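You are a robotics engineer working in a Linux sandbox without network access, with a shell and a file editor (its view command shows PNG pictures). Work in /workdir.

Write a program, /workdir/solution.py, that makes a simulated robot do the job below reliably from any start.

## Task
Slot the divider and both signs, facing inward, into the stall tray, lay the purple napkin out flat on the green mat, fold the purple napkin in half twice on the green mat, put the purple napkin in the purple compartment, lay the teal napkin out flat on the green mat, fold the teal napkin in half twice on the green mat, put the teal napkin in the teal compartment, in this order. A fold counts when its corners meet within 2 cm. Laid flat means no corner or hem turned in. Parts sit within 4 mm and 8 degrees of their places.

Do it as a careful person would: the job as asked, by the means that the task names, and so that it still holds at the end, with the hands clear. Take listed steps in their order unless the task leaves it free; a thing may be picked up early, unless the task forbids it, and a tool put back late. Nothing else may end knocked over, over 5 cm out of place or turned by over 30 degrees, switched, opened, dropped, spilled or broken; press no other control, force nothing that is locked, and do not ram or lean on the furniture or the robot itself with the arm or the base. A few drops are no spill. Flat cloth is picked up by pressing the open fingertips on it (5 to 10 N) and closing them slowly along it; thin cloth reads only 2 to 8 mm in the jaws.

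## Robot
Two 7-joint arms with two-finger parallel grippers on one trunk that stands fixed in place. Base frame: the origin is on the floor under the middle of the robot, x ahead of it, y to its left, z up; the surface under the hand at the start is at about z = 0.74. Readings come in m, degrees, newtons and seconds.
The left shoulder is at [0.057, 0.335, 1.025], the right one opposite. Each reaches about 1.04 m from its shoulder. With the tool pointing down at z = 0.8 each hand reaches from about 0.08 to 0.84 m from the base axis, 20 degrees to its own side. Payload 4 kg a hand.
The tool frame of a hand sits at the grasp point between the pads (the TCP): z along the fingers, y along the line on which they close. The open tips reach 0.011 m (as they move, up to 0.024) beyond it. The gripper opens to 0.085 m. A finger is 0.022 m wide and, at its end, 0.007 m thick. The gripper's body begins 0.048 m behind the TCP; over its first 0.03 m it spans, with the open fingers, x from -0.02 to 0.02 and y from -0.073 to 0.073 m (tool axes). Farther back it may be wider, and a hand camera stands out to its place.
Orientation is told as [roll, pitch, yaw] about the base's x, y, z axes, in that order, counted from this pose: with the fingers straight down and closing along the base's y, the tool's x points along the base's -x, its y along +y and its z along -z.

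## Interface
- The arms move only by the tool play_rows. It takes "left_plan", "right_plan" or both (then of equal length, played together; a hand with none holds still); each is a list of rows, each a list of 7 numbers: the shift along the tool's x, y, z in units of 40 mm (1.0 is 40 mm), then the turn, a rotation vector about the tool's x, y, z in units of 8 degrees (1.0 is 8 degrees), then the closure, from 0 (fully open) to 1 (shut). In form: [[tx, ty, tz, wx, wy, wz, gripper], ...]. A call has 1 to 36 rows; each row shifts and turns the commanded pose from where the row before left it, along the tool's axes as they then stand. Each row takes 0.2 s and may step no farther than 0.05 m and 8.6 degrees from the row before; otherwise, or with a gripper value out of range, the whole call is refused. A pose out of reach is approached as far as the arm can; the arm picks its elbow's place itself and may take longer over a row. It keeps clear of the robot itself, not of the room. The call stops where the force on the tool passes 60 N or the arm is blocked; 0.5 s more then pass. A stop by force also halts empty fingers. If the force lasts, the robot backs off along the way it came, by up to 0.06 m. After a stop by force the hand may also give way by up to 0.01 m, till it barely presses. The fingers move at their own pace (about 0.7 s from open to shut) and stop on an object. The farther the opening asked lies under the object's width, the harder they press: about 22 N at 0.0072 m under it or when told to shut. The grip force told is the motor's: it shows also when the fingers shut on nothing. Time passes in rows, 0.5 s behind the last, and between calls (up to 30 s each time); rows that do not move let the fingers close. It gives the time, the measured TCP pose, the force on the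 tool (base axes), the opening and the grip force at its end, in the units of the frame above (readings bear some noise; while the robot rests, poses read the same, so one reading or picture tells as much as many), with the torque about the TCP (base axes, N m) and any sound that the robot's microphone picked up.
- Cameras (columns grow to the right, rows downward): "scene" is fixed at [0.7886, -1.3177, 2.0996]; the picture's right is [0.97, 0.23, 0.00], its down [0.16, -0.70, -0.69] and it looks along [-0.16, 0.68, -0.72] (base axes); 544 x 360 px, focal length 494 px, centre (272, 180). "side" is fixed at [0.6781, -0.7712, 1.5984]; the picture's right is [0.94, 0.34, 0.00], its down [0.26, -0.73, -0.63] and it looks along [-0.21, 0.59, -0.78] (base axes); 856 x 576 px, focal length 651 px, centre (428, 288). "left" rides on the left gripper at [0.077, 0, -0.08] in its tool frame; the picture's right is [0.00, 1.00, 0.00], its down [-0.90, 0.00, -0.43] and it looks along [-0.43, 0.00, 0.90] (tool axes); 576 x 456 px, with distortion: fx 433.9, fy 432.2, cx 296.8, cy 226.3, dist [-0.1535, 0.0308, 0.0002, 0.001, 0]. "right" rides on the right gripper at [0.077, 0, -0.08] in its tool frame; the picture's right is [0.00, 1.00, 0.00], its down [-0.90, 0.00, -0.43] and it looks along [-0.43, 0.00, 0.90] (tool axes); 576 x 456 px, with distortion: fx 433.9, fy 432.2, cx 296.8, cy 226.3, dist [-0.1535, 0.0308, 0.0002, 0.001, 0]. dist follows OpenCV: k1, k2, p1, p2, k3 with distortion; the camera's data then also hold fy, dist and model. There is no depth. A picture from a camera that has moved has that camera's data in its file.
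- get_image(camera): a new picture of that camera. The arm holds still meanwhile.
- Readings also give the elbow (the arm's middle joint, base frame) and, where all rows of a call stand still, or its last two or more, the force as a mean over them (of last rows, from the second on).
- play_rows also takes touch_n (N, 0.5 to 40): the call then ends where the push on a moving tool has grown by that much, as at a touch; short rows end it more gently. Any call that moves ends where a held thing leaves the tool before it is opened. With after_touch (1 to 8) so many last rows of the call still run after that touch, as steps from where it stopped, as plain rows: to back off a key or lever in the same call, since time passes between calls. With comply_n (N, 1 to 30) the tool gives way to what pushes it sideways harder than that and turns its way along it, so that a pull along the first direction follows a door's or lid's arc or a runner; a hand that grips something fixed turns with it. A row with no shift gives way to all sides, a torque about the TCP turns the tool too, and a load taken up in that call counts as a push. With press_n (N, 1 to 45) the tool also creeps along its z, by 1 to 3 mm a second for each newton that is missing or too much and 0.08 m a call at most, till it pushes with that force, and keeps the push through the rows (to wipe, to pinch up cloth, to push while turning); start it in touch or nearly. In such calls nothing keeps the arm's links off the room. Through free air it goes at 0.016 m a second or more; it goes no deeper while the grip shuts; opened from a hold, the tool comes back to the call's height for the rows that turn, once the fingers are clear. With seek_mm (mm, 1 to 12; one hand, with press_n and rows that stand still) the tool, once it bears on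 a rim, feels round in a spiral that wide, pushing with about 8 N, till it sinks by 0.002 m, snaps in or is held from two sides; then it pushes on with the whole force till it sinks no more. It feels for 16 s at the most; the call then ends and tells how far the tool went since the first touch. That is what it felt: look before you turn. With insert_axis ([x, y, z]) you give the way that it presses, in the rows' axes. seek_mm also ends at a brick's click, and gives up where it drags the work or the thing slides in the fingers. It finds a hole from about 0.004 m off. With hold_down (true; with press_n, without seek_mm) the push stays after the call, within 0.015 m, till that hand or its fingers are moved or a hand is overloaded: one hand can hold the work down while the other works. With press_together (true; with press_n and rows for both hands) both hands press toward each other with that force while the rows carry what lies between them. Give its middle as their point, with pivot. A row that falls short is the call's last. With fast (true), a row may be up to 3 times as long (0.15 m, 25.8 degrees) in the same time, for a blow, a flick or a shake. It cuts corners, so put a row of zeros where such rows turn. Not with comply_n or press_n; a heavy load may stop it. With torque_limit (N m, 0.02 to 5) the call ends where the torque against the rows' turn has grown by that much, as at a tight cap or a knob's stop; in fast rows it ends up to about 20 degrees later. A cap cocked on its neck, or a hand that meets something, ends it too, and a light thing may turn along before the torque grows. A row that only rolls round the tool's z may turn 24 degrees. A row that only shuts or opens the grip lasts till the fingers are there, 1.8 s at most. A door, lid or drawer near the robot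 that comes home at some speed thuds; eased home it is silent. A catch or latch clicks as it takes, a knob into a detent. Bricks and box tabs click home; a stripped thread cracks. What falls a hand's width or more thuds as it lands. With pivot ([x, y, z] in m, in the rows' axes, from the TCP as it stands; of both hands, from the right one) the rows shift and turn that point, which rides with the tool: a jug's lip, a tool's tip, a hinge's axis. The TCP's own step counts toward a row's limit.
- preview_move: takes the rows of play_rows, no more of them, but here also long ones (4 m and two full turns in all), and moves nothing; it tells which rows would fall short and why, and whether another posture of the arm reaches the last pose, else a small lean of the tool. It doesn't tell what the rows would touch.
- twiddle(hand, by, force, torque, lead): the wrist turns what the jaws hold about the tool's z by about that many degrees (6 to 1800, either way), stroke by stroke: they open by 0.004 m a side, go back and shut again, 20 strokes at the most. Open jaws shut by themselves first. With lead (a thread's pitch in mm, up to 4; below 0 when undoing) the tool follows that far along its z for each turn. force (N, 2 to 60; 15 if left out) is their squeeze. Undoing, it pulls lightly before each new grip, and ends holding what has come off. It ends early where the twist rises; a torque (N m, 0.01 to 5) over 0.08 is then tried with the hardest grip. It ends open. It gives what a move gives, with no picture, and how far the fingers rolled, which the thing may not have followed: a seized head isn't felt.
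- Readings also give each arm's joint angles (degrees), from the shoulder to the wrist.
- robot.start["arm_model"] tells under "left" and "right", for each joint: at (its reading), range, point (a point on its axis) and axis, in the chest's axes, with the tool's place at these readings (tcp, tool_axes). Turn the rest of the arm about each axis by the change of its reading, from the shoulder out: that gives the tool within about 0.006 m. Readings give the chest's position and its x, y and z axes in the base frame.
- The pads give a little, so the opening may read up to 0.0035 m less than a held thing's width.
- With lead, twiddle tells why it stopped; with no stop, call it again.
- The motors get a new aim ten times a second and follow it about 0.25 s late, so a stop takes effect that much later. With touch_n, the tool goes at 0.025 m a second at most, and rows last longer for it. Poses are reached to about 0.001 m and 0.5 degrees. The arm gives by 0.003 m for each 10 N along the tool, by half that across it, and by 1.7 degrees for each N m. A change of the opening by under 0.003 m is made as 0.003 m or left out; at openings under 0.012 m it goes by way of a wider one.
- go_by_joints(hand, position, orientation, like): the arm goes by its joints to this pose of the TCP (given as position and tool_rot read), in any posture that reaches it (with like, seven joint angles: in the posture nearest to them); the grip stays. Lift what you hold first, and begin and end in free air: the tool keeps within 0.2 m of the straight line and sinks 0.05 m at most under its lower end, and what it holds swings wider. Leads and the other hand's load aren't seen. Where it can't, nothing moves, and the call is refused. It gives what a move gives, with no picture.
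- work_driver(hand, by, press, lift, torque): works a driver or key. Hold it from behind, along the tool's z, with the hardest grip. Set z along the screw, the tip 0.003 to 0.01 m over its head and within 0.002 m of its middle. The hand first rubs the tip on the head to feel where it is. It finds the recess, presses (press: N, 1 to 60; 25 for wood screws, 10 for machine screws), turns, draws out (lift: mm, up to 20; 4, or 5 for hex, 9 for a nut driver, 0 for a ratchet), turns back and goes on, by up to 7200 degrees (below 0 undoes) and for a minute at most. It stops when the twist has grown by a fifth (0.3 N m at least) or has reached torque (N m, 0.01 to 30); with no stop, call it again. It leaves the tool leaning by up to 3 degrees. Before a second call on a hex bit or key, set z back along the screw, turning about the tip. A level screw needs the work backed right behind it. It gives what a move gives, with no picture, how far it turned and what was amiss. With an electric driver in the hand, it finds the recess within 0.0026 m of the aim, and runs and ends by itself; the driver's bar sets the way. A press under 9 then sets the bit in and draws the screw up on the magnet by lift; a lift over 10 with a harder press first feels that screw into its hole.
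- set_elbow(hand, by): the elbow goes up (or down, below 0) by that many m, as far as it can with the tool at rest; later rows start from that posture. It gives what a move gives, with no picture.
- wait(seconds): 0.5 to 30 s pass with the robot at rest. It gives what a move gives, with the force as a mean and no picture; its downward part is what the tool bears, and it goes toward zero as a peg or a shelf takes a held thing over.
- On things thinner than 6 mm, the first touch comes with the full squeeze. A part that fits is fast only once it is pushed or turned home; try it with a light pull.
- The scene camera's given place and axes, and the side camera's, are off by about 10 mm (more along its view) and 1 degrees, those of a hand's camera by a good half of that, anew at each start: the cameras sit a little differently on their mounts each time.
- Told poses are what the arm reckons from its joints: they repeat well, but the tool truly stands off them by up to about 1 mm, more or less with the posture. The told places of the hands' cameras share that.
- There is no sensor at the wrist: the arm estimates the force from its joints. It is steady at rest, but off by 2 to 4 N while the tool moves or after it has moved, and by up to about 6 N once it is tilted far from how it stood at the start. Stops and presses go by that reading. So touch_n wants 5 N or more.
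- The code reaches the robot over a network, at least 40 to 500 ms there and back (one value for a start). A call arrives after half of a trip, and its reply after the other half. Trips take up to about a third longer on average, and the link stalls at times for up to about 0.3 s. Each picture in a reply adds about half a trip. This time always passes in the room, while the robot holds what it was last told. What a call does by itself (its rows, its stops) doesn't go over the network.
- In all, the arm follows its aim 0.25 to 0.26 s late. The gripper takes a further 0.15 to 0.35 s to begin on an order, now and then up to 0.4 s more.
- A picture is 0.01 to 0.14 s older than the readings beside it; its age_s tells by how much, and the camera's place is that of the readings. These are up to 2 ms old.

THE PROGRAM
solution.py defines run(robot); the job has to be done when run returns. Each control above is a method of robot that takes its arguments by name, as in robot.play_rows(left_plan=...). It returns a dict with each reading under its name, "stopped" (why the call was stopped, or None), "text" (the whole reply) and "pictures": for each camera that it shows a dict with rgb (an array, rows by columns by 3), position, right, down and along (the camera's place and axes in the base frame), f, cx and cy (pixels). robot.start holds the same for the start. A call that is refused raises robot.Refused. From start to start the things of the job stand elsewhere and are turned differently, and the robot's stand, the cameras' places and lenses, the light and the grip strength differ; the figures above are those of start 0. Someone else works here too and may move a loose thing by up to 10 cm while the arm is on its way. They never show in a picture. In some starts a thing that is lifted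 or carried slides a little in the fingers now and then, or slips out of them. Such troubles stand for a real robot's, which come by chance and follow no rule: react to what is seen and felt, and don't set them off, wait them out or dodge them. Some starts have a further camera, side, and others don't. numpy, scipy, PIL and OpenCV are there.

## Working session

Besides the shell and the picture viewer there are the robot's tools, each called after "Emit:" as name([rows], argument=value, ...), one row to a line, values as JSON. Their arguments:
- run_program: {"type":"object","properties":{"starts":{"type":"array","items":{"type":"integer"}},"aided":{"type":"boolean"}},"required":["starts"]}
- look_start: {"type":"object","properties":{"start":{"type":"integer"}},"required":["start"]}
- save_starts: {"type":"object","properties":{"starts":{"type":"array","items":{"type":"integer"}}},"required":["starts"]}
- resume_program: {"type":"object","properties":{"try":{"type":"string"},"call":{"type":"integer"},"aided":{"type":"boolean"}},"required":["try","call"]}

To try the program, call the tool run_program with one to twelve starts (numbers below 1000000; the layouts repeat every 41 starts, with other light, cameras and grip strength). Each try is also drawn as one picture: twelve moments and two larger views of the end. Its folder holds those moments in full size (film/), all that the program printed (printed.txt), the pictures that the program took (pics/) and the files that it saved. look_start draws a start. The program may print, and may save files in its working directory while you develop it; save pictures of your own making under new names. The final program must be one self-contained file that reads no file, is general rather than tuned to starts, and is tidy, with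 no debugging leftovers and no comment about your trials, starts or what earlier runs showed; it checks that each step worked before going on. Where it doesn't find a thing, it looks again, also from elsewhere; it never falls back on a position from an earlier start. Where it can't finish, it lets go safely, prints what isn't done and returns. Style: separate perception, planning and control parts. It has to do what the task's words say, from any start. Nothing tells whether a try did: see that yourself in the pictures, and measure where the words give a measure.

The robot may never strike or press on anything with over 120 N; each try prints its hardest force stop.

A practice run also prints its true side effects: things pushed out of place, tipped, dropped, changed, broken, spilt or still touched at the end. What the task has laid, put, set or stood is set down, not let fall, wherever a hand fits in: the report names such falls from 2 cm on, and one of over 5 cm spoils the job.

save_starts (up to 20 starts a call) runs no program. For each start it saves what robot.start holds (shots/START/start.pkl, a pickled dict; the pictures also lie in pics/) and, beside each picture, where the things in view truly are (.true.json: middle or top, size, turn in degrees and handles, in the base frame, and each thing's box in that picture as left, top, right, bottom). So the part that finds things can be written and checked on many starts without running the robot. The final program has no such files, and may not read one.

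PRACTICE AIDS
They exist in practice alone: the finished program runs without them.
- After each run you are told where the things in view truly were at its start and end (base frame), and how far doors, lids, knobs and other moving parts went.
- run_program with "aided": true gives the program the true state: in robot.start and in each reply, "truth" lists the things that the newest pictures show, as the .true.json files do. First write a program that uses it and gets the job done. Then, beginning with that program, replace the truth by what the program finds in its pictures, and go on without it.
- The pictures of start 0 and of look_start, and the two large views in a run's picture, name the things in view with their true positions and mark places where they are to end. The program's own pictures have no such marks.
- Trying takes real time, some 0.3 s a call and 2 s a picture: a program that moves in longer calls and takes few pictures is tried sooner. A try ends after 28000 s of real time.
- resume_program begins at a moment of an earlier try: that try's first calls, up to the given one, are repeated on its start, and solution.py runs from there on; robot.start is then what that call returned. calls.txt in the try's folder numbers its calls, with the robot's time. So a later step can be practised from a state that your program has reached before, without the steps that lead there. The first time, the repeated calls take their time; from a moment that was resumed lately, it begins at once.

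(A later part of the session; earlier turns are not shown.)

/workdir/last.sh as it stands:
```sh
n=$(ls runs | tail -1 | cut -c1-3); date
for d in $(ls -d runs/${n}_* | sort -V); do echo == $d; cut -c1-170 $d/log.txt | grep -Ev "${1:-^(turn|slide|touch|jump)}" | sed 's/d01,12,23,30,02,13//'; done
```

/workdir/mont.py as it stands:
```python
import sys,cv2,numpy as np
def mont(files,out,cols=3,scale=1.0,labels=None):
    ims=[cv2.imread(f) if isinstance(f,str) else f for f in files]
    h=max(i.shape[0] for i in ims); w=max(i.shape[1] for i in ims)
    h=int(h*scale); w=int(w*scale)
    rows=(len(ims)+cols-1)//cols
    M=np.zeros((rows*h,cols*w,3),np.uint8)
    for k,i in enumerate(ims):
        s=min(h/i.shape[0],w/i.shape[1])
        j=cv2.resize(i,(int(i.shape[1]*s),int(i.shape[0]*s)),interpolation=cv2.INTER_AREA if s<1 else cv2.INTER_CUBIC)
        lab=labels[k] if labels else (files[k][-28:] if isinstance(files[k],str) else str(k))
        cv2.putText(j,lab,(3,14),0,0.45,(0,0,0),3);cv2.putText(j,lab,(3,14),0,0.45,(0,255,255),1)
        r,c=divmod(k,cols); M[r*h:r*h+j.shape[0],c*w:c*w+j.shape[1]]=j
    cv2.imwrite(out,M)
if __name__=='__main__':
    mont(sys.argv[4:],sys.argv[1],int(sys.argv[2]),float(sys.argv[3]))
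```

Emit:
run_program(starts=[0,2,6,7,12,16], aided=true)

```text
start 0: the program ran to its end; ended at 50 s after 23 calls; force stops 0; side effects: none; picture: runs/011_start0/film.png
truly, at the start (base frame, m): plywood divider middle [0.717, -0.116, 0.767], turned -87.0 degrees; stall sign middle [0.671, -0.07, 0.776], turned -87.0 degrees; stall sign middle [0.675, -0.166, 0.776], turned -87.0 degrees; purple napkin middle [0.42, 0.29, 0.74], its own corners [[0.28, 0.43, 0.74], [0.28, 0.15, 0.74], [0.56, 0.15, 0.74], [0.56, 0.43, 0.74]], 100% lying open; green mat top [0.45, -0.035, 0.74], turned -90.0 degrees; purple compartment top [0.38, -0.37, 0.745], turned -90.0 degrees; teal napkin middle [0.72, 0.29, 0.74], its own corners [[0.58, 0.43, 0.74], [0.58, 0.15, 0.74], [0.86, 0.15, 0.74], [0.86, 0.43, 0.74]], 100% lying open; teal compartment top [0.571, -0.37, 0.745], turned -90.0 degrees; stall tray middle [0.485, -0.37, 0.757], turned -90.0 degrees
truly, at the end (base frame, m): plywood divider middle [0.717, -0.116, 0.767], turned -87.0 degrees; stall sign middle [0.671, -0.07, 0.776], turned -87.0 degrees; stall sign middle [0.675, -0.166, 0.776], turned -87.0 degrees; purple napkin middle [0.422, -0.035, 0.74], its own corners [[0.306, 0.1, 0.74], [0.308, -0.168, 0.74], [0.561, -0.173, 0.74], [0.557, 0.107, 0.74]], 94% lying open; green mat top [0.45, -0.035, 0.74], turned -90.0 degrees; purple compartment top [0.38, -0.37, 0.745], turned -90.0 degrees; teal napkin middle [0.72, 0.29, 0.74], its own corners [[0.58, 0.43, 0.74], [0.58, 0.15, 0.74], [0.86, 0.15, 0.74], [0.86, 0.43, 0.74]], 100% lying open; teal compartment top [0.571, -0.37, 0.745], turned -90.0 degrees; sign block middle [0.695, -0.117, 0.75], turned -87.0 degrees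; stall tray middle [0.485, -0.37, 0.757], turned -90.0 degrees

start 2: the program ran to its end; ended at 56 s after 23 calls; force stops 0; side effects: none; picture: runs/011_start2/film.png
truly, at the start (base frame, m): plywood divider middle [0.657, -0.111, 0.767], turned -81.0 degrees; stall sign middle [0.606, -0.07, 0.776], turned -81.0 degrees; stall sign middle [0.62, -0.165, 0.776], turned -81.0 degrees; purple napkin middle [0.37, 0.29, 0.74], its own corners [[0.23, 0.43, 0.74], [0.23, 0.15, 0.74], [0.51, 0.15, 0.74], [0.51, 0.43, 0.74]], 100% lying open; green mat top [0.4, -0.035, 0.74], turned -90.0 degrees; purple compartment top [0.331, -0.37, 0.745], turned -90.0 degrees; teal napkin middle [0.67, 0.29, 0.74], its own corners [[0.53, 0.43, 0.74], [0.53, 0.15, 0.74], [0.81, 0.15, 0.74], [0.81, 0.43, 0.74]], 100% lying open; teal compartment top [0.522, -0.37, 0.745], turned -90.0 degrees; stall tray middle [0.435, -0.37, 0.757], turned -90.0 degrees; sign block middle [0.635, -0.115, 0.75], turned -81.0 degrees
truly, at the end (base frame, m): plywood divider middle [0.657, -0.111, 0.767], turned -81.0 degrees; stall sign middle [0.606, -0.07, 0.776], turned -81.0 degrees; stall sign middle [0.62, -0.165, 0.776], turned -81.0 degrees; purple napkin middle [0.364, -0.034, 0.741], its own corners [[0.258, 0.096, 0.74], [0.261, -0.164, 0.74], [0.499, -0.174, 0.74], [0.499, 0.106, 0.74]], 92% lying open; green mat top [0.4, -0.035, 0.74], turned -90.0 degrees; purple compartment top [0.331, -0.37, 0.745], turned -90.0 degrees; teal napkin middle [0.67, 0.29, 0.74], its own corners [[0.53, 0.43, 0.74], [0.53, 0.15, 0.74], [0.81, 0.15, 0.74], [0.81, 0.43, 0.74]], 100% lying open; teal compartment top [0.522, -0.37, 0.745], turned -90.0 degrees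; sign block middle [0.635, -0.115, 0.75], turned -81.0 degrees; stall tray middle [0.435, -0.37, 0.757], turned -90.0 degrees

start 6: the program ran to its end; ended at 56 s after 23 calls; force stops 0; side effects: none; picture: runs/011_start6/film.png
truly, at the start (base frame, m): plywood divider middle [0.662, -0.104, 0.767], turned -91.0 degrees; stall sign middle [0.619, -0.055, 0.776], turned -91.0 degrees; stall sign middle [0.617, -0.151, 0.776], turned -91.0 degrees; purple napkin middle [0.37, 0.29, 0.74], its own corners [[0.23, 0.43, 0.74], [0.23, 0.15, 0.74], [0.51, 0.15, 0.74], [0.51, 0.43, 0.74]], 100% lying open; green mat top [0.4, -0.035, 0.74], turned -90.0 degrees; purple compartment top [0.331, -0.37, 0.745], turned -90.0 degrees; teal napkin middle [0.67, 0.29, 0.74], its own corners [[0.53, 0.43, 0.74], [0.53, 0.15, 0.74], [0.81, 0.15, 0.74], [0.81, 0.43, 0.74]], 100% lying open; teal compartment top [0.522, -0.37, 0.745], turned -90.0 degrees; stall tray middle [0.435, -0.37, 0.757], turned -90.0 degrees; sign block middle [0.64, -0.103, 0.75], turned -91.0 degrees
truly, at the end (base frame, m): plywood divider middle [0.662, -0.104, 0.767], turned -91.0 degrees; stall sign middle [0.619, -0.055, 0.776], turned -91.0 degrees; stall sign middle [0.617, -0.151, 0.776], turned -91.0 degrees; purple napkin middle [0.47, -0.037, 0.743], its own corners [[0.478, 0.072, 0.752], [0.485, -0.137, 0.741], [0.533, -0.173, 0.74], [0.536, 0.097, 0.74]], 46% lying open; green mat top [0.4, -0.035, 0.74], turned -90.0 degrees; purple compartment top [0.331, -0.37, 0.745], turned -90.0 degrees; teal napkin middle [0.67, 0.29, 0.74], its own corners [[0.53, 0.43, 0.74], [0.53, 0.15, 0.74], [0.81, 0.15, 0.74], [0.81, 0.43, 0.74]], 100% lying open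; teal compartment top [0.522, -0.37, 0.745], turned -90.0 degrees; sign block middle [0.64, -0.103, 0.75], turned -91.0 degrees; stall tray middle [0.435, -0.37, 0.757], turned -90.0 degrees

start 7: the program ran to its end; ended at 62 s after 23 calls; force stops 0; side effects: none; picture: runs/011_start7/film.png
truly, at the start (base frame, m): plywood divider middle [0.657, -0.096, 0.767], turned -82.0 degrees; stall sign middle [0.607, -0.054, 0.776], turned -82.0 degrees; stall sign middle [0.62, -0.149, 0.776], turned -82.0 degrees; purple napkin middle [0.37, 0.29, 0.74], its own corners [[0.23, 0.43, 0.74], [0.23, 0.15, 0.74], [0.51, 0.15, 0.74], [0.51, 0.43, 0.74]], 100% lying open; green mat top [0.4, -0.035, 0.74], turned -90.0 degrees; purple compartment top [0.33, -0.37, 0.745], turned -90.0 degrees; teal napkin middle [0.67, 0.29, 0.74], its own corners [[0.53, 0.43, 0.74], [0.53, 0.15, 0.74], [0.81, 0.15, 0.74], [0.81, 0.43, 0.74]], 100% lying open; teal compartment top [0.521, -0.37, 0.745], turned -90.0 degrees; sign block middle [0.635, -0.099, 0.75], turned -82.0 degrees; stall tray middle [0.435, -0.37, 0.757], turned -90.0 degrees
truly, at the end (base frame, m): plywood divider middle [0.657, -0.096, 0.767], turned -82.0 degrees; stall sign middle [0.607, -0.054, 0.776], turned -82.0 degrees; stall sign middle [0.62, -0.149, 0.776], turned -82.0 degrees; purple napkin middle [0.448, -0.044, 0.747], its own corners [[0.349, 0.011, 0.74], [0.502, -0.149, 0.752], [0.549, -0.162, 0.742], [0.52, 0.11, 0.74]], 55% lying open; green mat top [0.4, -0.035, 0.74], turned -90.0 degrees; purple compartment top [0.33, -0.37, 0.745], turned -90.0 degrees; teal napkin middle [0.67, 0.29, 0.74], its own corners [[0.53, 0.43, 0.74], [0.53, 0.15, 0.74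], [0.81, 0.15, 0.74], [0.81, 0.43, 0.74]], 100% lying open; teal compartment top [0.521, -0.37, 0.745], turned -90.0 degrees; sign block middle [0.635, -0.099, 0.75], turned -82.0 degrees; stall tray middle [0.435, -0.37, 0.757], turned -90.0 degrees

start 12: the program ran to its end; ended at 65 s after 23 calls; force stops 0; side effects: none; picture: runs/011_start12/film.png
truly, at the start (base frame, m): plywood divider middle [0.657, -0.117, 0.767], turned -96.0 degrees; stall sign middle [0.618, -0.065, 0.776], turned -96.0 degrees; stall sign middle [0.608, -0.16, 0.776], turned -96.0 degrees; purple napkin middle [0.37, 0.29, 0.74], its own corners [[0.23, 0.43, 0.74], [0.23, 0.15, 0.74], [0.51, 0.15, 0.74], [0.51, 0.43, 0.74]], 100% lying open; green mat top [0.4, -0.035, 0.74], turned -90.0 degrees; purple compartment top [0.33, -0.37, 0.745], turned -90.0 degrees; teal napkin middle [0.67, 0.29, 0.74], its own corners [[0.53, 0.43, 0.74], [0.53, 0.15, 0.74], [0.81, 0.15, 0.74], [0.81, 0.43, 0.74]], 100% lying open; teal compartment top [0.521, -0.37, 0.745], turned -90.0 degrees; stall tray middle [0.435, -0.37, 0.757], turned -90.0 degrees; sign block middle [0.635, -0.115, 0.75], turned -96.0 degrees
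truly, at the end (base frame, m): plywood divider middle [0.657, -0.117, 0.767], turned -96.0 degrees; stall sign middle [0.618, -0.065, 0.776], turned -96.0 degrees; stall sign middle [0.608, -0.16, 0.776], turned -96.0 degrees; purple napkin middle [0.454, -0.021, 0.745], its own corners [[0.502, 0.068, 0.753], [0.354, -0.027, 0.74], [0.502, -0.183, 0.74], [0.538, 0.095, 0.74]], 47% lying open; green mat top [0.4, -0.035, 0.74], turned -90.0 degrees; purple compartment top [0.33, -0.37, 0.745], turned -90.0 degrees; teal napkin middle [0.67, 0.29, 0.74], its own corners [[0.53, 0.43, 0.74], [0.53, 0.15, 0.74], [0.81, 0.15, 0.74], [0.81, 0.43, 0.74]], 100% lying open; teal compartment top [0.521, -0.37, 0.745], turned -90.0 degrees; sign block middle [0.635, -0.115, 0.75], turned -96.0 degrees; stall tray middle [0.435, -0.37, 0.757], turned -90.0 degrees

start 16: the program ran to its end; ended at 61 s after 23 calls; force stops 0; side effects: none; picture: runs/011_start16/film.png
truly, at the start (base frame, m): plywood divider middle [0.712, -0.095, 0.767], turned -90.0 degrees; stall sign middle [0.668, -0.047, 0.776], turned -90.0 degrees; stall sign middle [0.668, -0.143, 0.776], turned -90.0 degrees; purple napkin middle [0.42, 0.29, 0.74], its own corners [[0.28, 0.43, 0.74], [0.28, 0.15, 0.74], [0.56, 0.15, 0.74], [0.56, 0.43, 0.74]], 100% lying open; green mat top [0.45, -0.035, 0.74], turned -90.0 degrees; purple compartment top [0.38, -0.37, 0.745], turned -90.0 degrees; teal napkin middle [0.72, 0.29, 0.74], its own corners [[0.58, 0.43, 0.74], [0.58, 0.15, 0.74], [0.86, 0.15, 0.74], [0.86, 0.43, 0.74]], 100% lying open; teal compartment top [0.571, -0.37, 0.745], turned -90.0 degrees; sign block middle [0.69, -0.095, 0.75], turned -90.0 degrees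; stall tray middle [0.485, -0.37, 0.757], turned -90.0 degrees
truly, at the end (base frame, m): plywood divider middle [0.712, -0.095, 0.767], turned -90.0 degrees; stall sign middle [0.668, -0.047, 0.776], turned -90.0 degrees; stall sign middle [0.668, -0.143, 0.776], turned -90.0 degrees; purple napkin middle [0.415, -0.034, 0.74], its own corners [[0.292, 0.104, 0.74], [0.293, -0.169, 0.74], [0.554, -0.174, 0.74], [0.554, 0.106, 0.74]], 99% lying open; green mat top [0.45, -0.035, 0.74], turned -90.0 degrees; purple compartment top [0.38, -0.37, 0.745], turned -90.0 degrees; teal napkin middle [0.72, 0.29, 0.74], its own corners [[0.58, 0.43, 0.74], [0.58, 0.15, 0.74], [0.86, 0.15, 0.74], [0.86, 0.43, 0.74]], 100% lying open; teal compartment top [0.571, -0.37, 0.745], turned -90.0 degrees; sign block middle [0.69, -0.095, 0.75], turned -90.0 degrees; stall tray middle [0.485, -0.37, 0.757], turned -90.0 degrees
```

```bash
cd /workdir; ./last.sh '^(turn|slide|touch|jump|NAP (d0|f3))'; python3 mont.py v/a.jpg 6 0.55 $(for n in f1 f2 f3 f4 f5; do ls runs/011*/$n.png | sort -V; done)
```

```text
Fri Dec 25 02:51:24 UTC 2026
== runs/011_start0
plough 34.1 [(0.0, [0.3108, 0.0927, 0.7651]), (0.0, [0.3109, -0.1628, 0.7653])]
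NAP f1 (309,103,0) (310,-168,0) (552,-173,0) (550,107,0) top 0 open 0.92  [271, 242, 280, 241, 367, 365]
NAP f2 (299,100,0) (300,-168,0) (553,-173,0) (550,107,0) top 0 open 0.94  [268, 253, 280, 251, 372, 371]
[0.0, 0.0]
NAP f4 (305,100,0) (306,-168,0) (559,-173,0) (556,106,0) top 0 open 0.94  [268, 253, 279, 251, 372, 370]
NAP f5 (306,100,0) (308,-168,0) (561,-173,0) (557,107,0) top 0 open 0.94  [268, 253, 280, 251, 373, 370]
== runs/011_start2
plough 37.4 [(0.0, [0.2666, 0.0922, 0.7651]), (0.0, [0.267, -0.1631, 0.7642])]
NAP f1 (265,99,0) (266,-166,0) (494,-174,0) (492,106,0) top 8 open 0.89  [265, 228, 280, 227, 356, 353]
NAP f2 (254,97,0) (257,-165,0) (493,-174,0) (493,106,0) top 10 open 0.91  [262, 236, 279, 239, 361, 359]
[0.0, 0.0]
NAP f4 (258,95,0) (260,-165,0) (498,-174,0) (499,106,0) top 9 open 0.92  [260, 238, 280, 241, 360, 361]
NAP f5 (258,96,0) (261,-164,0) (499,-174,0) (499,106,0) top 10 open 0.92  [260, 238, 279, 241, 361, 359]
== runs/011_start6
plough 39.4 [(0.0016, [0.2883, 0.0729, 0.7654]), (0.0016, [0.2877, -0.1392, 0.7648])]
NAP f1 (281,66,13) (282,-135,0) (523,-177,0) (528,103,0) top 19 open 0.92  [201, 244, 280, 250, 343, 342]
NAP f2 (293,66,49) (295,-135,34) (524,-176,0) (528,104,0) top 55 open 0.89  [201, 235, 280, 243, 338, 335]
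[0.0016, 0.0016]
NAP f4 (480,74,14) (486,-136,1) (536,-168,0) (535,95,0) top 23 open 0.46  [210, 59, 263, 60, 248, 236]
NAP f5 (478,72,12) (485,-137,1) (533,-173,0) (536,97,0) top 23 open 0.46  [209, 60, 270, 64, 251, 239]
== runs/011_start7
plough 42.0 [(0.0, [0.2756, 0.0793, 0.7649]), (0.0017, [0.2755, -0.1495, 0.7653])]
NAP f1 (275,79,0) (275,-149,1) (526,-170,0) (524,110,0) top 8 open 0.97  [228, 251, 280, 250, 353, 359]
NAP f2 (270,75,1) (287,-149,36) (532,-167,0) (520,113,0) top 43 open 0.97  [227, 248, 280, 252, 356, 352]
[0.0, 0.0017]
NAP f4 (349,11,0) (501,-150,12) (550,-158,3) (524,103,0) top 46 open 0.54  [221, 50, 262, 197, 262, 254]
NAP f5 (349,11,0) (502,-149,12) (549,-162,2) (520,110,0) top 46 open 0.55  [221, 49, 273, 197, 264, 259]
== runs/011_start12
plough 43.3 [(0.0017, [0.261, 0.06, 0.7646]), (0.0, [0.2604, -0.13, 0.765])]
NAP f1 (250,61,0) (250,-131,0) (511,-182,0) (519,98,0) top 18 open 0.9  [192, 265, 280, 271, 356, 353]
NAP f2 (262,61,37) (248,-132,0) (508,-183,0) (526,97,1) top 54 open 0.89  [197, 264, 280, 268, 348, 360]
[0.0017, 0.0]
NAP f4 (502,65,19) (354,-27,0) (503,-183,0) (538,95,0) top 37 open 0.47  [175, 215, 280, 50, 248, 220]
NAP f5 (502,68,13) (354,-27,0) (502,-183,0) (538,95,0) top 35 open 0.47  [176, 215, 280, 46, 251, 220]
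== runs/011_start16
[28] l [0.4387, -0.1601, 0.8462] [0.1, 0.1, -89.9] F [0.8, 0.9, -1.3] w 0.0852 err 0.0041 
plough 41.3 [(0.0, [0.302, 0.0921, 0.7656]), (0.0, [0.3012, -0.1624, 0.7647])]
NAP f1 (301,105,0) (301,-171,0) (555,-174,0) (554,106,0) top 0 open 0.98  [276, 254, 280, 253, 377, 375]
NAP f2 (292,104,0) (293,-169,0) (554,-174,0) (554,106,0) top 0 open 0.99  [273, 261, 279, 262, 382, 379]
[0.0, 0.0]
NAP f4 (292,104,0) (293,-169,0) (554,-174,0) (554,106,0) top 0 open 0.99  [273, 261, 279, 262, 382, 379]
NAP f5 (292,104,0) (293,-169,0) (554,-174,0) (554,106,0) top 0 open 0.99  [273, 261, 279, 262, 382, 379]
```

View /workdir/v/a.jpg

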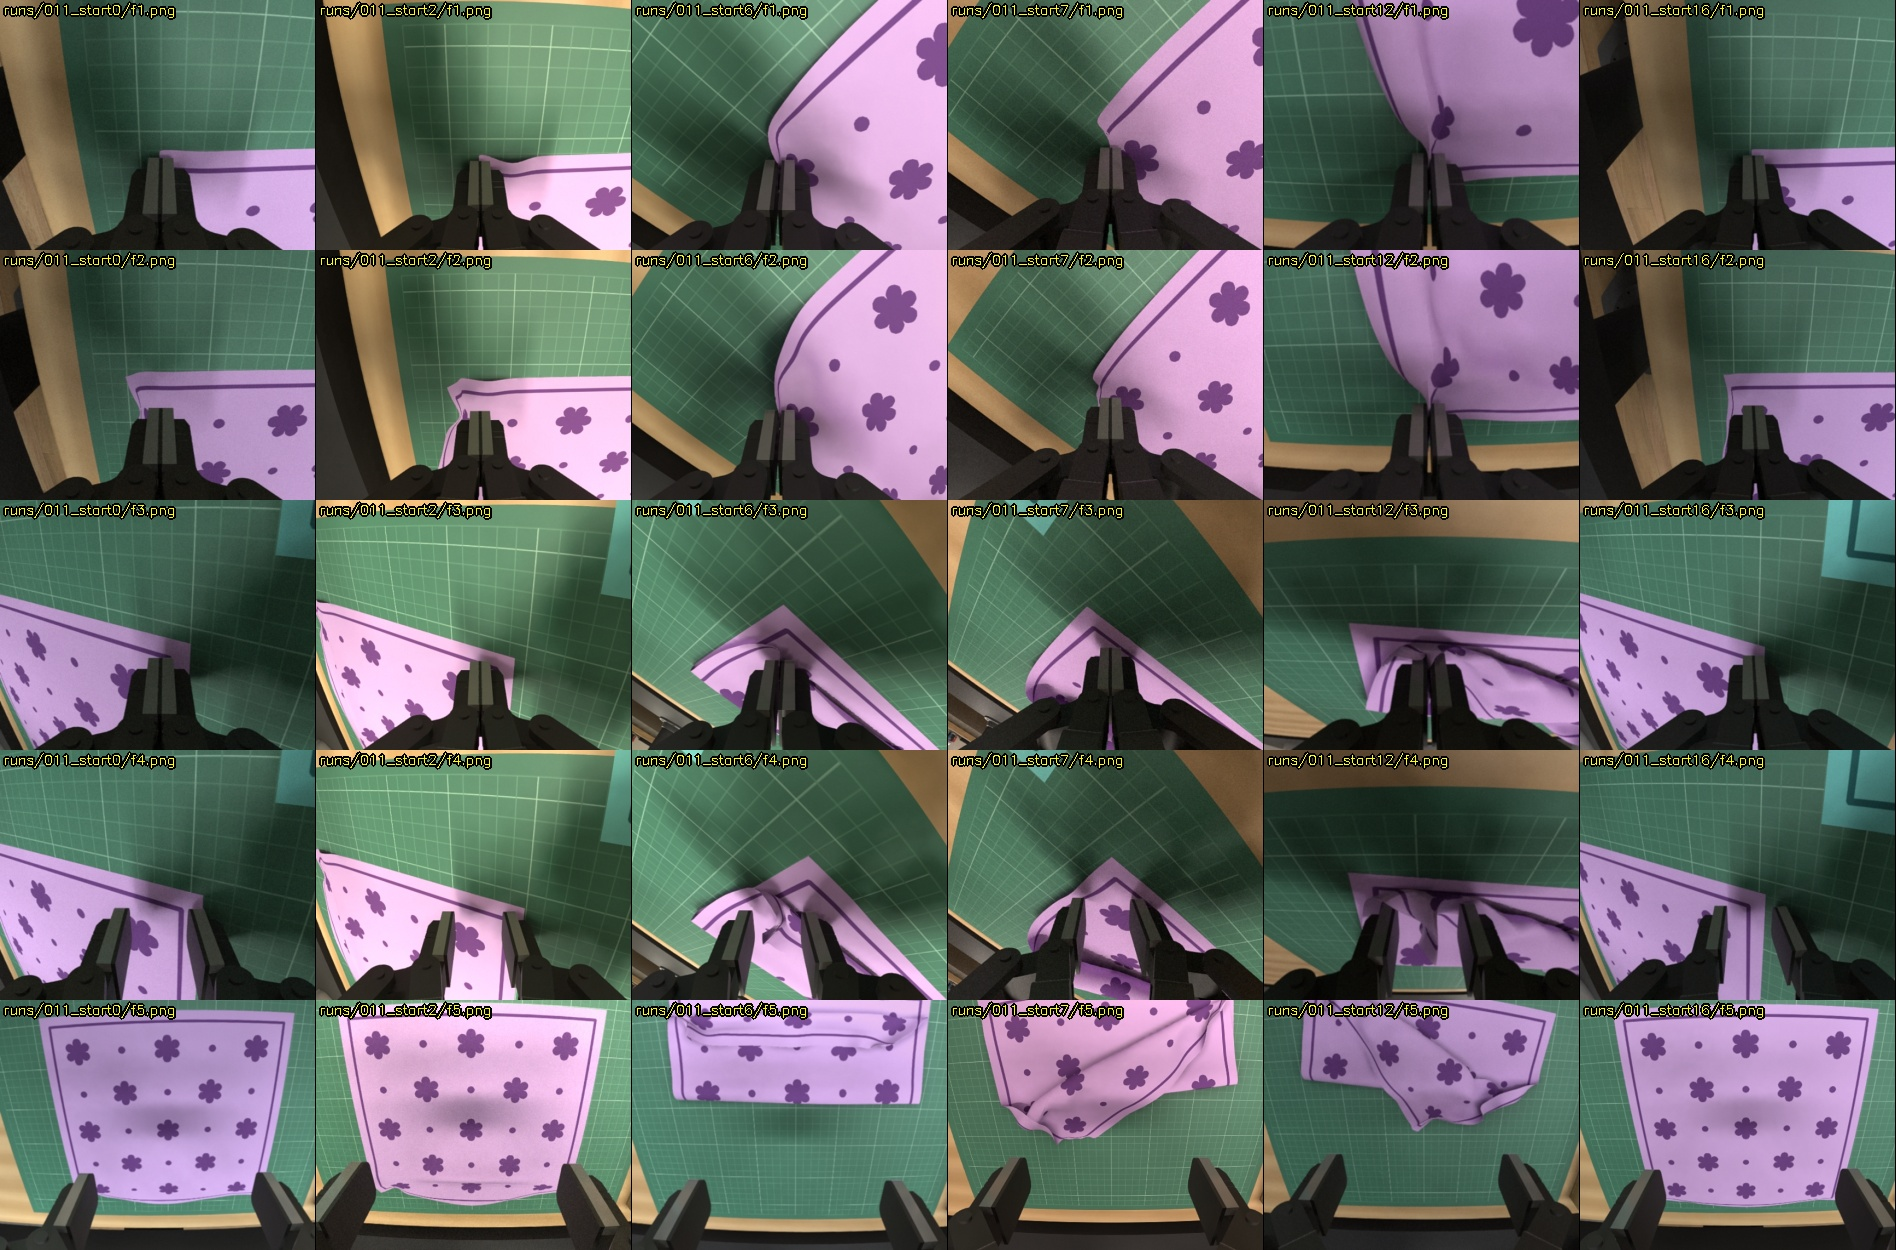

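```bash
cd /workdir && cat lib0.py && ls
```

```text
import time, pickle
import numpy as np, cv2
from scipy.spatial.transform import Rotation as Rot
def print(*a):
    with open('log.txt','a') as f: f.write(' '.join(str(x) for x in a)+'\n')
R0=np.diag([-1.,1.,-1.])
def rot_from(rpy): return Rot.from_euler('xyz',rpy,degrees=True).as_matrix()@R0
def rpy_from(R): return Rot.from_matrix(R@R0.T).as_euler('xyz',degrees=True)
def down(yaw=0,pitch=0,roll=0): return rot_from([roll,pitch,yaw])
class Kin:
    def __init__(s,start,h):
        m=start['arm_model'][h]; s.h=h
        s.at=np.radians(m['at']); s.lim=np.radians(m['range']); c=np.array(start['chest position'])
        s.pt=np.array(m['point'])+c; s.ax=np.array(m['axis']); s.ax/=np.linalg.norm(s.ax,axis=1)[:,None]; s.tcp=np.array(m['tcp'])+c; s.R=np.array(m['tool_axes']).T
    def fk(s,q):
        R=np.eye(3); t=np.zeros(3); P=[];A=[]
        for i in range(7):
            P.append(R@s.pt[i]+t); A.append(R@s.ax[i])
            Ri=Rot.from_rotvec(s.ax[i]*(q[i]-s.at[i])).as_matrix(); t=t+R@(s.pt[i]-Ri@s.pt[i]); R=R@Ri
        return R@s.tcp+t,R@s.R,np.array(P),np.array(A)
    def ik(s,p,R,yaw):
        sh=s.pt[1]; b=np.arctan2(p[1]-sh[1],p[0]-sh[0])
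        sg=np.sign(s.ax[0][2])
        nom=np.array([sg*b,0.7,0,1.5,0,0.9,sg*(np.radians(yaw-180)-b)]); q=nom.copy()
        for it in range(100):
            x,Q,P,A=s.fk(q); e=np.r_[p-x,Rot.from_matrix(R@Q.T).as_rotvec()*0.3]
            J=np.vstack([np.cross(A,x-P).T,A.T*0.3]); Jp=J.T@np.linalg.inv(J@J.T+1e-4*np.eye(6))
            pull=np.zeros(7); pull[2]=-q[2]
            q=np.clip(q+np.clip(Jp@e+(np.eye(7)-Jp@J)@pull*(0.5 if it<80 else 0),-.3,.3),s.lim[:,0],s.lim[:,1])
        return np.degrees(q),np.linalg.norm(e)
class Ctl:
    def __init__(s,robot):
        s.r=robot; s.last=robot.start; s.grip={h:float(np.clip(1-robot.start[h+'_grip_width']/0.085,0,1)) for h in('left','right')}; s.n=0; s.v=False; s.yaw={}; s.kin={h:Kin(robot.start,h) for h in('left','right')} if 'arm_model' in robot.start else None
        for h in s.grip:
            if robot.start[h+'_finger_force']>5: s.grip[h]=1.0
    def pose(s,h): return np.array(s.last[h+'_position']),rot_from(s.last[h+'_tool_rot'])
    def rows(s,h,path):
        p,R=s.pose(h); out=[]
        for q,Q,g in path:
            out.append([*(R.T@(q-p)/0.04),*(np.degrees(Rot.from_matrix(R.T@Q).as_rotvec())/8),g]); p,R=q,Q
        return [[float(x) for x in r] for r in out]
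    def line(s,h,q,Q=None,g=None,step=0.04,n=None,start=None):
        p,R=start or s.pose(h); q=np.array(q,float); Q=R if Q is None else Q; g=s.grip[h] if g is None else g
        w=Rot.from_matrix(R.T@Q).as_rotvec()
        if n is None: n=max(1,int(np.ceil(max(np.linalg.norm(q-p)/step,np.degrees(np.linalg.norm(w))/8))))
        return [(p+(q-p)*t,R@Rot.from_rotvec(w*t).as_matrix(),g) for t in np.arange(1,n+1)/n]
    def play(s,paths,**kw):
        n=max(len(p) for p in paths.values())
        paths={h:p+[p[-1]]*(n-len(p)) for h,p in paths.items()}
        for i in range(0,n,36):
            t=time.time()
            s.last=s.r.play_rows(**{h+'_plan':s.rows(h,p[i:i+36]) for h,p in paths.items()},**kw)
            for h,p in paths.items():
                s.grip[h]=p[min(i+35,n-1)][2]
                L=s.last; err=np.linalg.norm(np.array(L[h+'_position'])-p[min(i+35,n-1)][0])
                if s.v or (err>0.004 and 'press_n' not in kw) or L['stopped']: print(f"[{L['clock']:.0f}]",h[0],L[h+'_position'],L[h+'_tool_rot'],'F',L[h+'_wrist_force'],'w',L[h+'_grip_width'],'err',round(err,4),(L['stopped'] or '')[:70])
            for l in s.last['text'].split('\n'):
                if not l.startswith(('left_','right_','clock','chest','left joints','right joints','stopped in row','stops so')): print('     TXT',l)
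            if s.last['stopped']: break
        return s.last
    def go(s,h,q,Q=None,g=None,step=0.04,**kw): return s.play({h:s.line(h,q,Q,g,step)},**kw)
    def jump(s,h,p,yaw,pitch=0,roll=0):
        R=Rot.from_euler('xy',[roll,pitch],degrees=True).as_matrix()@down(yaw)
        kw={}
        if s.kin:
            q,e=s.kin[h].ik(np.array(p),R,yaw); kw['like']=[float(x) for x in q]
        s.last=s.r.go_by_joints(hand=h,position=[float(x) for x in p],orientation=[float(x) for x in rpy_from(R)],**kw)
        print('jump',h,np.round(kw.get('like',0)),s.last[h+'_joint angles'],s.last[h+'_position'],s.last['clock'])
    def shot(s,cam,name):
        t=time.time()
        r=s.r.get_image(camera=cam); p=r['pictures'][cam]
        pickle.dump((p,r.get('truth')),open(name+'.pkl','wb')); cv2.imwrite(name+'.png',p['rgb'][...,::-1])
        pass
        return r
def thing(r,name):
    return [t for t in r.get('truth',[]) if t['name']==name]
def nap(c,name,tag,cam='side'):
    r=c.shot(cam,tag)
    t=thing(r,name+' napkin')
    if t:
        t=t[0]; k=np.array(t['own_corners']); D=np.linalg.norm(k[:,None]-k[None],axis=2)*1000
        print('NAP',tag,' '.join('(%d,%d,%d)'%tuple(np.round(p*1000-[0,0,740])) for p in k),'top',round(t['top_z']*1000-740),'open',t['lies_open'],'d01,12,23,30,02,13',[int(D[i,j]) for i,j in[(0,1),(1,2),(2,3),(3,0),(0,2),(1,3)]]); return t
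def gw(w): return float(np.clip(1-w/0.085,0,1))
def hold(c,hands,n,g=None,**kw):
    return c.play({h:[(*c.pose(h),c.grip[h] if g is None else g)]*n for h in hands},**kw)

def pinch(c,spec,w=0.085,f=7,n=12):
    hs=list(spec)
    zt=0.752+0.0125*(1-(w/0.085)**3)
    c.play({h:c.line(h,[*spec[h][0][:2],0.83],spec[h][1],gw(w)) for h in hs})
    c.play({h:c.line(h,[*spec[h][0][:2],zt+0.008]) for h in hs})
    c.play({h:[(*c.pose(h),c.grip[h])]*6 for h in hs},press_n=f)
    c.play({h:[(*c.pose(h),g) for g in np.linspace(c.grip[h],1,n)]+[(*c.pose(h),1)]*2 for h in hs},press_n=f)
    print('pinch',[(c.last[h+'_grip_width'],c.last[h+'_position'][2]) for h in hs])
def rel(c,hs,d,step=0.01,g=None,**kw):
    c.play({h:c.line(h,c.pose(h)[0]+d,g=g,step=step) for h in hs},**kw)

def tilt(ax,deg): return Rot.from_euler(ax,deg,degrees=True).as_matrix()
def tipz(w): return 0.752+0.0125*(1-(w/0.085)**3)
def slide(c,h,a,b,Ra,Rb=None,f=5):
    c.go(h,[*a,0.82],Ra,0); c.go(h,[*a,0.758]); hold(c,[h],4,press_n=f)
    c.go(h,[*b,c.pose(h)[0][2]],Rb,step=0.015,press_n=f)
    c.go(h,[*b,0.85])
def tips(c,h):
    p,R=c.pose(h); return p+R[:,2]*0.024
def curve(c,hs,keys,step=0.012,**kw):
    """keys: list of (dx,dy,z_above_table,Rtilt) of the tips from where they are now."""
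    P={}
    for h in hs:
        t0=tips(c,h); _,Rn=c.pose(h); yaw=np.degrees(np.arctan2(-Rn[1,0],-Rn[0,0])) if h not in c.yaw else c.yaw[h]
        P[h]=[(t0,Rn)]+[(np.array([t0[0]+k[0],t0[1]+k[1],0.74+k[2]]),k[3]@down(yaw)) for k in keys]
    out={h:[] for h in hs}
    for i in range(len(keys)):
        n=max(len(c.line(h,*P[h][i+1],step=step,start=P[h][i])) for h in hs)
        for h in hs: out[h]+=[(p-R[:,2]*0.024,R,g) for p,R,g in c.line(h,*P[h][i+1],n=n,start=P[h][i])]
    c.play(out,**kw)
I=np.eye(3)

STARTS={(0.5335, 0.331, 0.9964): 0, (0.4833, 0.2488, 1.0653): 1, (0.5284, 0.3383, 0.9846): 2, (0.487, 0.2409, 1.0376): 3, (0.5157, 0.3558, 1.0051): 4, (0.4751, 0.2639, 1.0007): 5, (0.4854, 0.2438, 1.0739): 6, (0.4846, 0.2462, 0.9977): 7, (0.5158, 0.2852, 1.0341): 8, (0.4108, 0.2068, 1.0904): 9, (0.4908, 0.2333, 1.0186): 10, (0.5058, 0.3281, 0.9946): 11, (0.4797, 0.255, 1.032): 12, (0.4965, 0.3278, 1.0663): 13, (0.4611, 0.4523, 1.0508): 14, (0.5199, 0.304, 0.9912): 15, (0.4824, 0.2508, 1.0566): 16, (0.4798, 0.2555, 0.9939): 17, (0.4867, 0.5735, 1.0375): 18, (0.4683, 0.2761, 1.0531): 19, (0.5131, 0.3606, 1.026): 20, (0.4766, 0.2608, 1.0366): 21, (0.4892, 0.2363, 1.0577): 22, (0.4501, 0.3049, 1.0645): 23, (0.5729, 0.3661, 0.9868): 24, (0.55, 0.2972, 0.9842): 25, (0.4666, 0.2798, 1.086): 26, (0.4611, 0.436, 1.0864): 27, (0.4778, 0.3647, 1.0546): 28, (0.4457, 0.312, 1.054): 29, (0.4629, 0.2839, 1.0819): 30, (0.4859, 0.3966, 0.984): 31, (0.539, 0.3349, 0.9918): 32, (0.476, 0.2615, 1.016): 33, (0.5005, 0.2089, 0.984): 34, (0.4974, 0.313, 1.0673): 35, (0.5027, 0.2059, 1.0439): 36, (0.4688, 0.2744, 1.0606): 37, (0.4885, 0.2376, 1.006): 38, (0.5168, 0.3334, 0.9976): 39, (0.482, 0.2498, 1.0647): 40, (0.4762, 0.2598, 1.0531): 41, (0.4179, 0.1921, 1.0847): 42}
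def start_no(robot):
    p=np.array(robot.start['left_position']); return min(STARTS.items(),key=lambda kv:np.linalg.norm(np.array(kv[0])-p))[1]
def mat_of(robot): return np.array(thing(robot.start,'green mat')[0]['top'][:2])

def napt(c,name,tag):
    t=thing(c.last,name+' napkin')
    if not t: print('NAP',tag,'not seen'); return
    t=t[0];k=np.array(t['own_corners']); D=np.linalg.norm(k[:,None]-k[None],axis=2)*1000
    print('NAP',tag,' '.join('(%d,%d,%d)'%tuple(np.round(p*1000-[0,0,740])) for p in k),'top',round(t['top_z']*1000-740),'open',t['lies_open'],[int(D[i,j]) for i,j in[(0,1),(1,2),(2,3),(3,0),(0,2),(1,3)]]); return t
def turn(c,h,p,yaw):
    """by rows, the way joint 7 allows"""
    p0,R=c.pose(h); q=c.last[h+'_joint angles']; sg=1 if h=='right' else -1
    y0=np.degrees(np.arctan2(-R[1,0],-R[0,0])); sh=np.array([0.06,0.33*-sg]); b=np.degrees(np.arctan2(*(p0[:2]-sh)[::-1]))
    est=180+b+sg*q[6]; y0+=360*np.round((est-y0)/360)
    n=int(max(abs(yaw-y0)/8,np.linalg.norm(p-p0)/0.04))+1
    c.play({h:[(p0+(np.array(p)-p0)*t,down(y0+(yaw-y0)*t),c.grip[h]) for t in np.arange(1,n+1)/n]})
    print('turn',h,round(y0),yaw,np.round(c.last[h+'_joint angles']))
def slide(c,h,a,b,Ra,Rb=None,f=5,step=0.012):
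    c.go(h,[*a,0.82],Ra,0); c.go(h,[*a,0.756]); hold(c,[h],5,press_n=f)
    print('slide0',c.last[h+'_position'],c.last[h+'_wrist_force'])
    c.play({h:[(*c.pose(h),0)]*4+c.line(h,[*b,c.pose(h)[0][2]],Rb,step=step)},press_n=f)
    print('slide1',c.last[h+'_position'],c.last[h+'_wrist_force'])
    c.go(h,[*b,0.85])
def touch(c,spec,w,f):
    hs=list(spec)
    c.play({h:c.line(h,[*spec[h][0][:2],0.83],spec[h][1],gw(w)) for h in hs})
    c.play({h:c.line(h,[*spec[h][0][:2],tipz(w)+0.005],spec[h][1]) for h in hs})
    c.play({h:[(*c.pose(h),c.grip[h])]*6 for h in hs},press_n=f)
    print('touch',[(c.last[h+'_position'][2],c.last[h+'_wrist_force'][2]) for h in hs])
def close(c,hs,ws,f):
    c.play({h:[(*c.pose(h),c.grip[h])]*2+[(*c.pose(h),gw(w)) for w in ws] for h in hs},press_n=f)
    print('close',round(c.last['clock'],1),[(c.last[h+'_grip_width'],c.last[h+'_position'][2],c.last[h+'_wrist_force'][2]) for h in hs])
def grab(c,spec,w=0.085,f=7,tries=3,thr=0.001):
    hs=list(spec)
    for k in range(tries):
        touch(c,{h:(np.array(spec[h][0])+spec[h][1][:2,0]*[0,0.006,-0.006][k]*(1 if h=='left' else 1),spec[h][1]) for h in hs},w,f)
        close(c,hs,list(np.arange(w-0.004,0.0125,-0.004))+[0,0],f)
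        if all(c.last[h+'_grip_width']>thr for h in hs): return True
        close(c,hs,list(np.arange(0.013,w,0.008))+[w],f)
        rel(c,hs,[0,0,0.03],step=0.02); napt(c,'purple','retry')
    return False
def lay(c,H,d,tag,back=0.10,tl=20,w=0.085,extra=0.015,name='purple',ro=0.03):
    d=np.array([*d,0.]); ax=np.cross([0,0,1],d); T=lambda a:Rot.from_rotvec(ax*np.radians(a)).as_matrix()
    K=lambda s,z,a:(d[0]*s,d[1]*s,z,T(a))
    curve(c,H,[K(0,0.05,0),K(-back,0.135,0)],step=0.01); t=nap(c,name,tag+'2')
    L=0.135-(min(k[2] for k in t['own_corners'])-0.74); print('L',round(L,3),[c.last[h+'_grip_width'] for h in H])
    curve(c,H,[K(0,L+0.004,0),K(0.07,L-0.014,tl/2)],step=0.008); napt(c,name,tag+'3')
    curve(c,H,[K(0.03+extra/2,0.045,tl*0.8),K(0.045+extra,0.008,tl)],step=0.008); nap(c,name,tag+'4')
    rel(c,H,[0,0,0],g=gw(ro)); napt(c,name,tag+'open')
    rel(c,H,d*0.03+[0,0,0.03]);rel(c,H,[0.0,0,0.06],step=0.03)
def plough(c,spec,w,f=7,share=1.0,dw=0.004):
    """spec: hand -> (point of the inner pad face, unit dir from outer to inner finger, R). inner finger stays (share=1)."""
    hs=list(spec)
    touch(c,{h:(np.array(spec[h][0])-np.array(spec[h][1])*w/2,spec[h][2]) for h in hs},w,f)
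    ws=list(np.arange(w-dw,0.0125,-dw))+[0,0]
    c.play({h:[(*c.pose(h),c.grip[h])]*2+[(c.pose(h)[0]+np.array([*spec[h][1],0])*(w-x)/2*share,c.pose(h)[1],gw(x)) for x in ws] for h in hs},press_n=f)
    print('plough',round(c.last['clock'],1),[(c.last[h+'_grip_width'],c.last[h+'_position']) for h in hs])
    return all(c.last[h+'_grip_width']>0.0004 for h in hs)
def prep(robot):
    c=Ctl(robot); s=start_no(robot); m=mat_of(robot)
    t=thing(robot.start,'purple napkin')[0]; a=np.array(t['centre'][:2])
    turn(c,'right',[m[0],m[1]-0.35,0.95],90)
    turn(c,'left',[a[0],a[1]-0.1,0.95],270)
    slide(c,'left',a+[0,-0.126],m+[-0.01,-0.126],down(270))
    c.go('left',[m[0],m[1]+0.2,0.9])
    t=napt(c,'purple','d0')
    return c,s,m,t
ex1.py
ex2.py
ex3.py
ex4.py
ex5.py
ex6.py
ex7.py
ex8.py
last.sh
lib0.py
mont.py
pics
runs
shots
show.sh
solution.py
start0
summ.py
v
```

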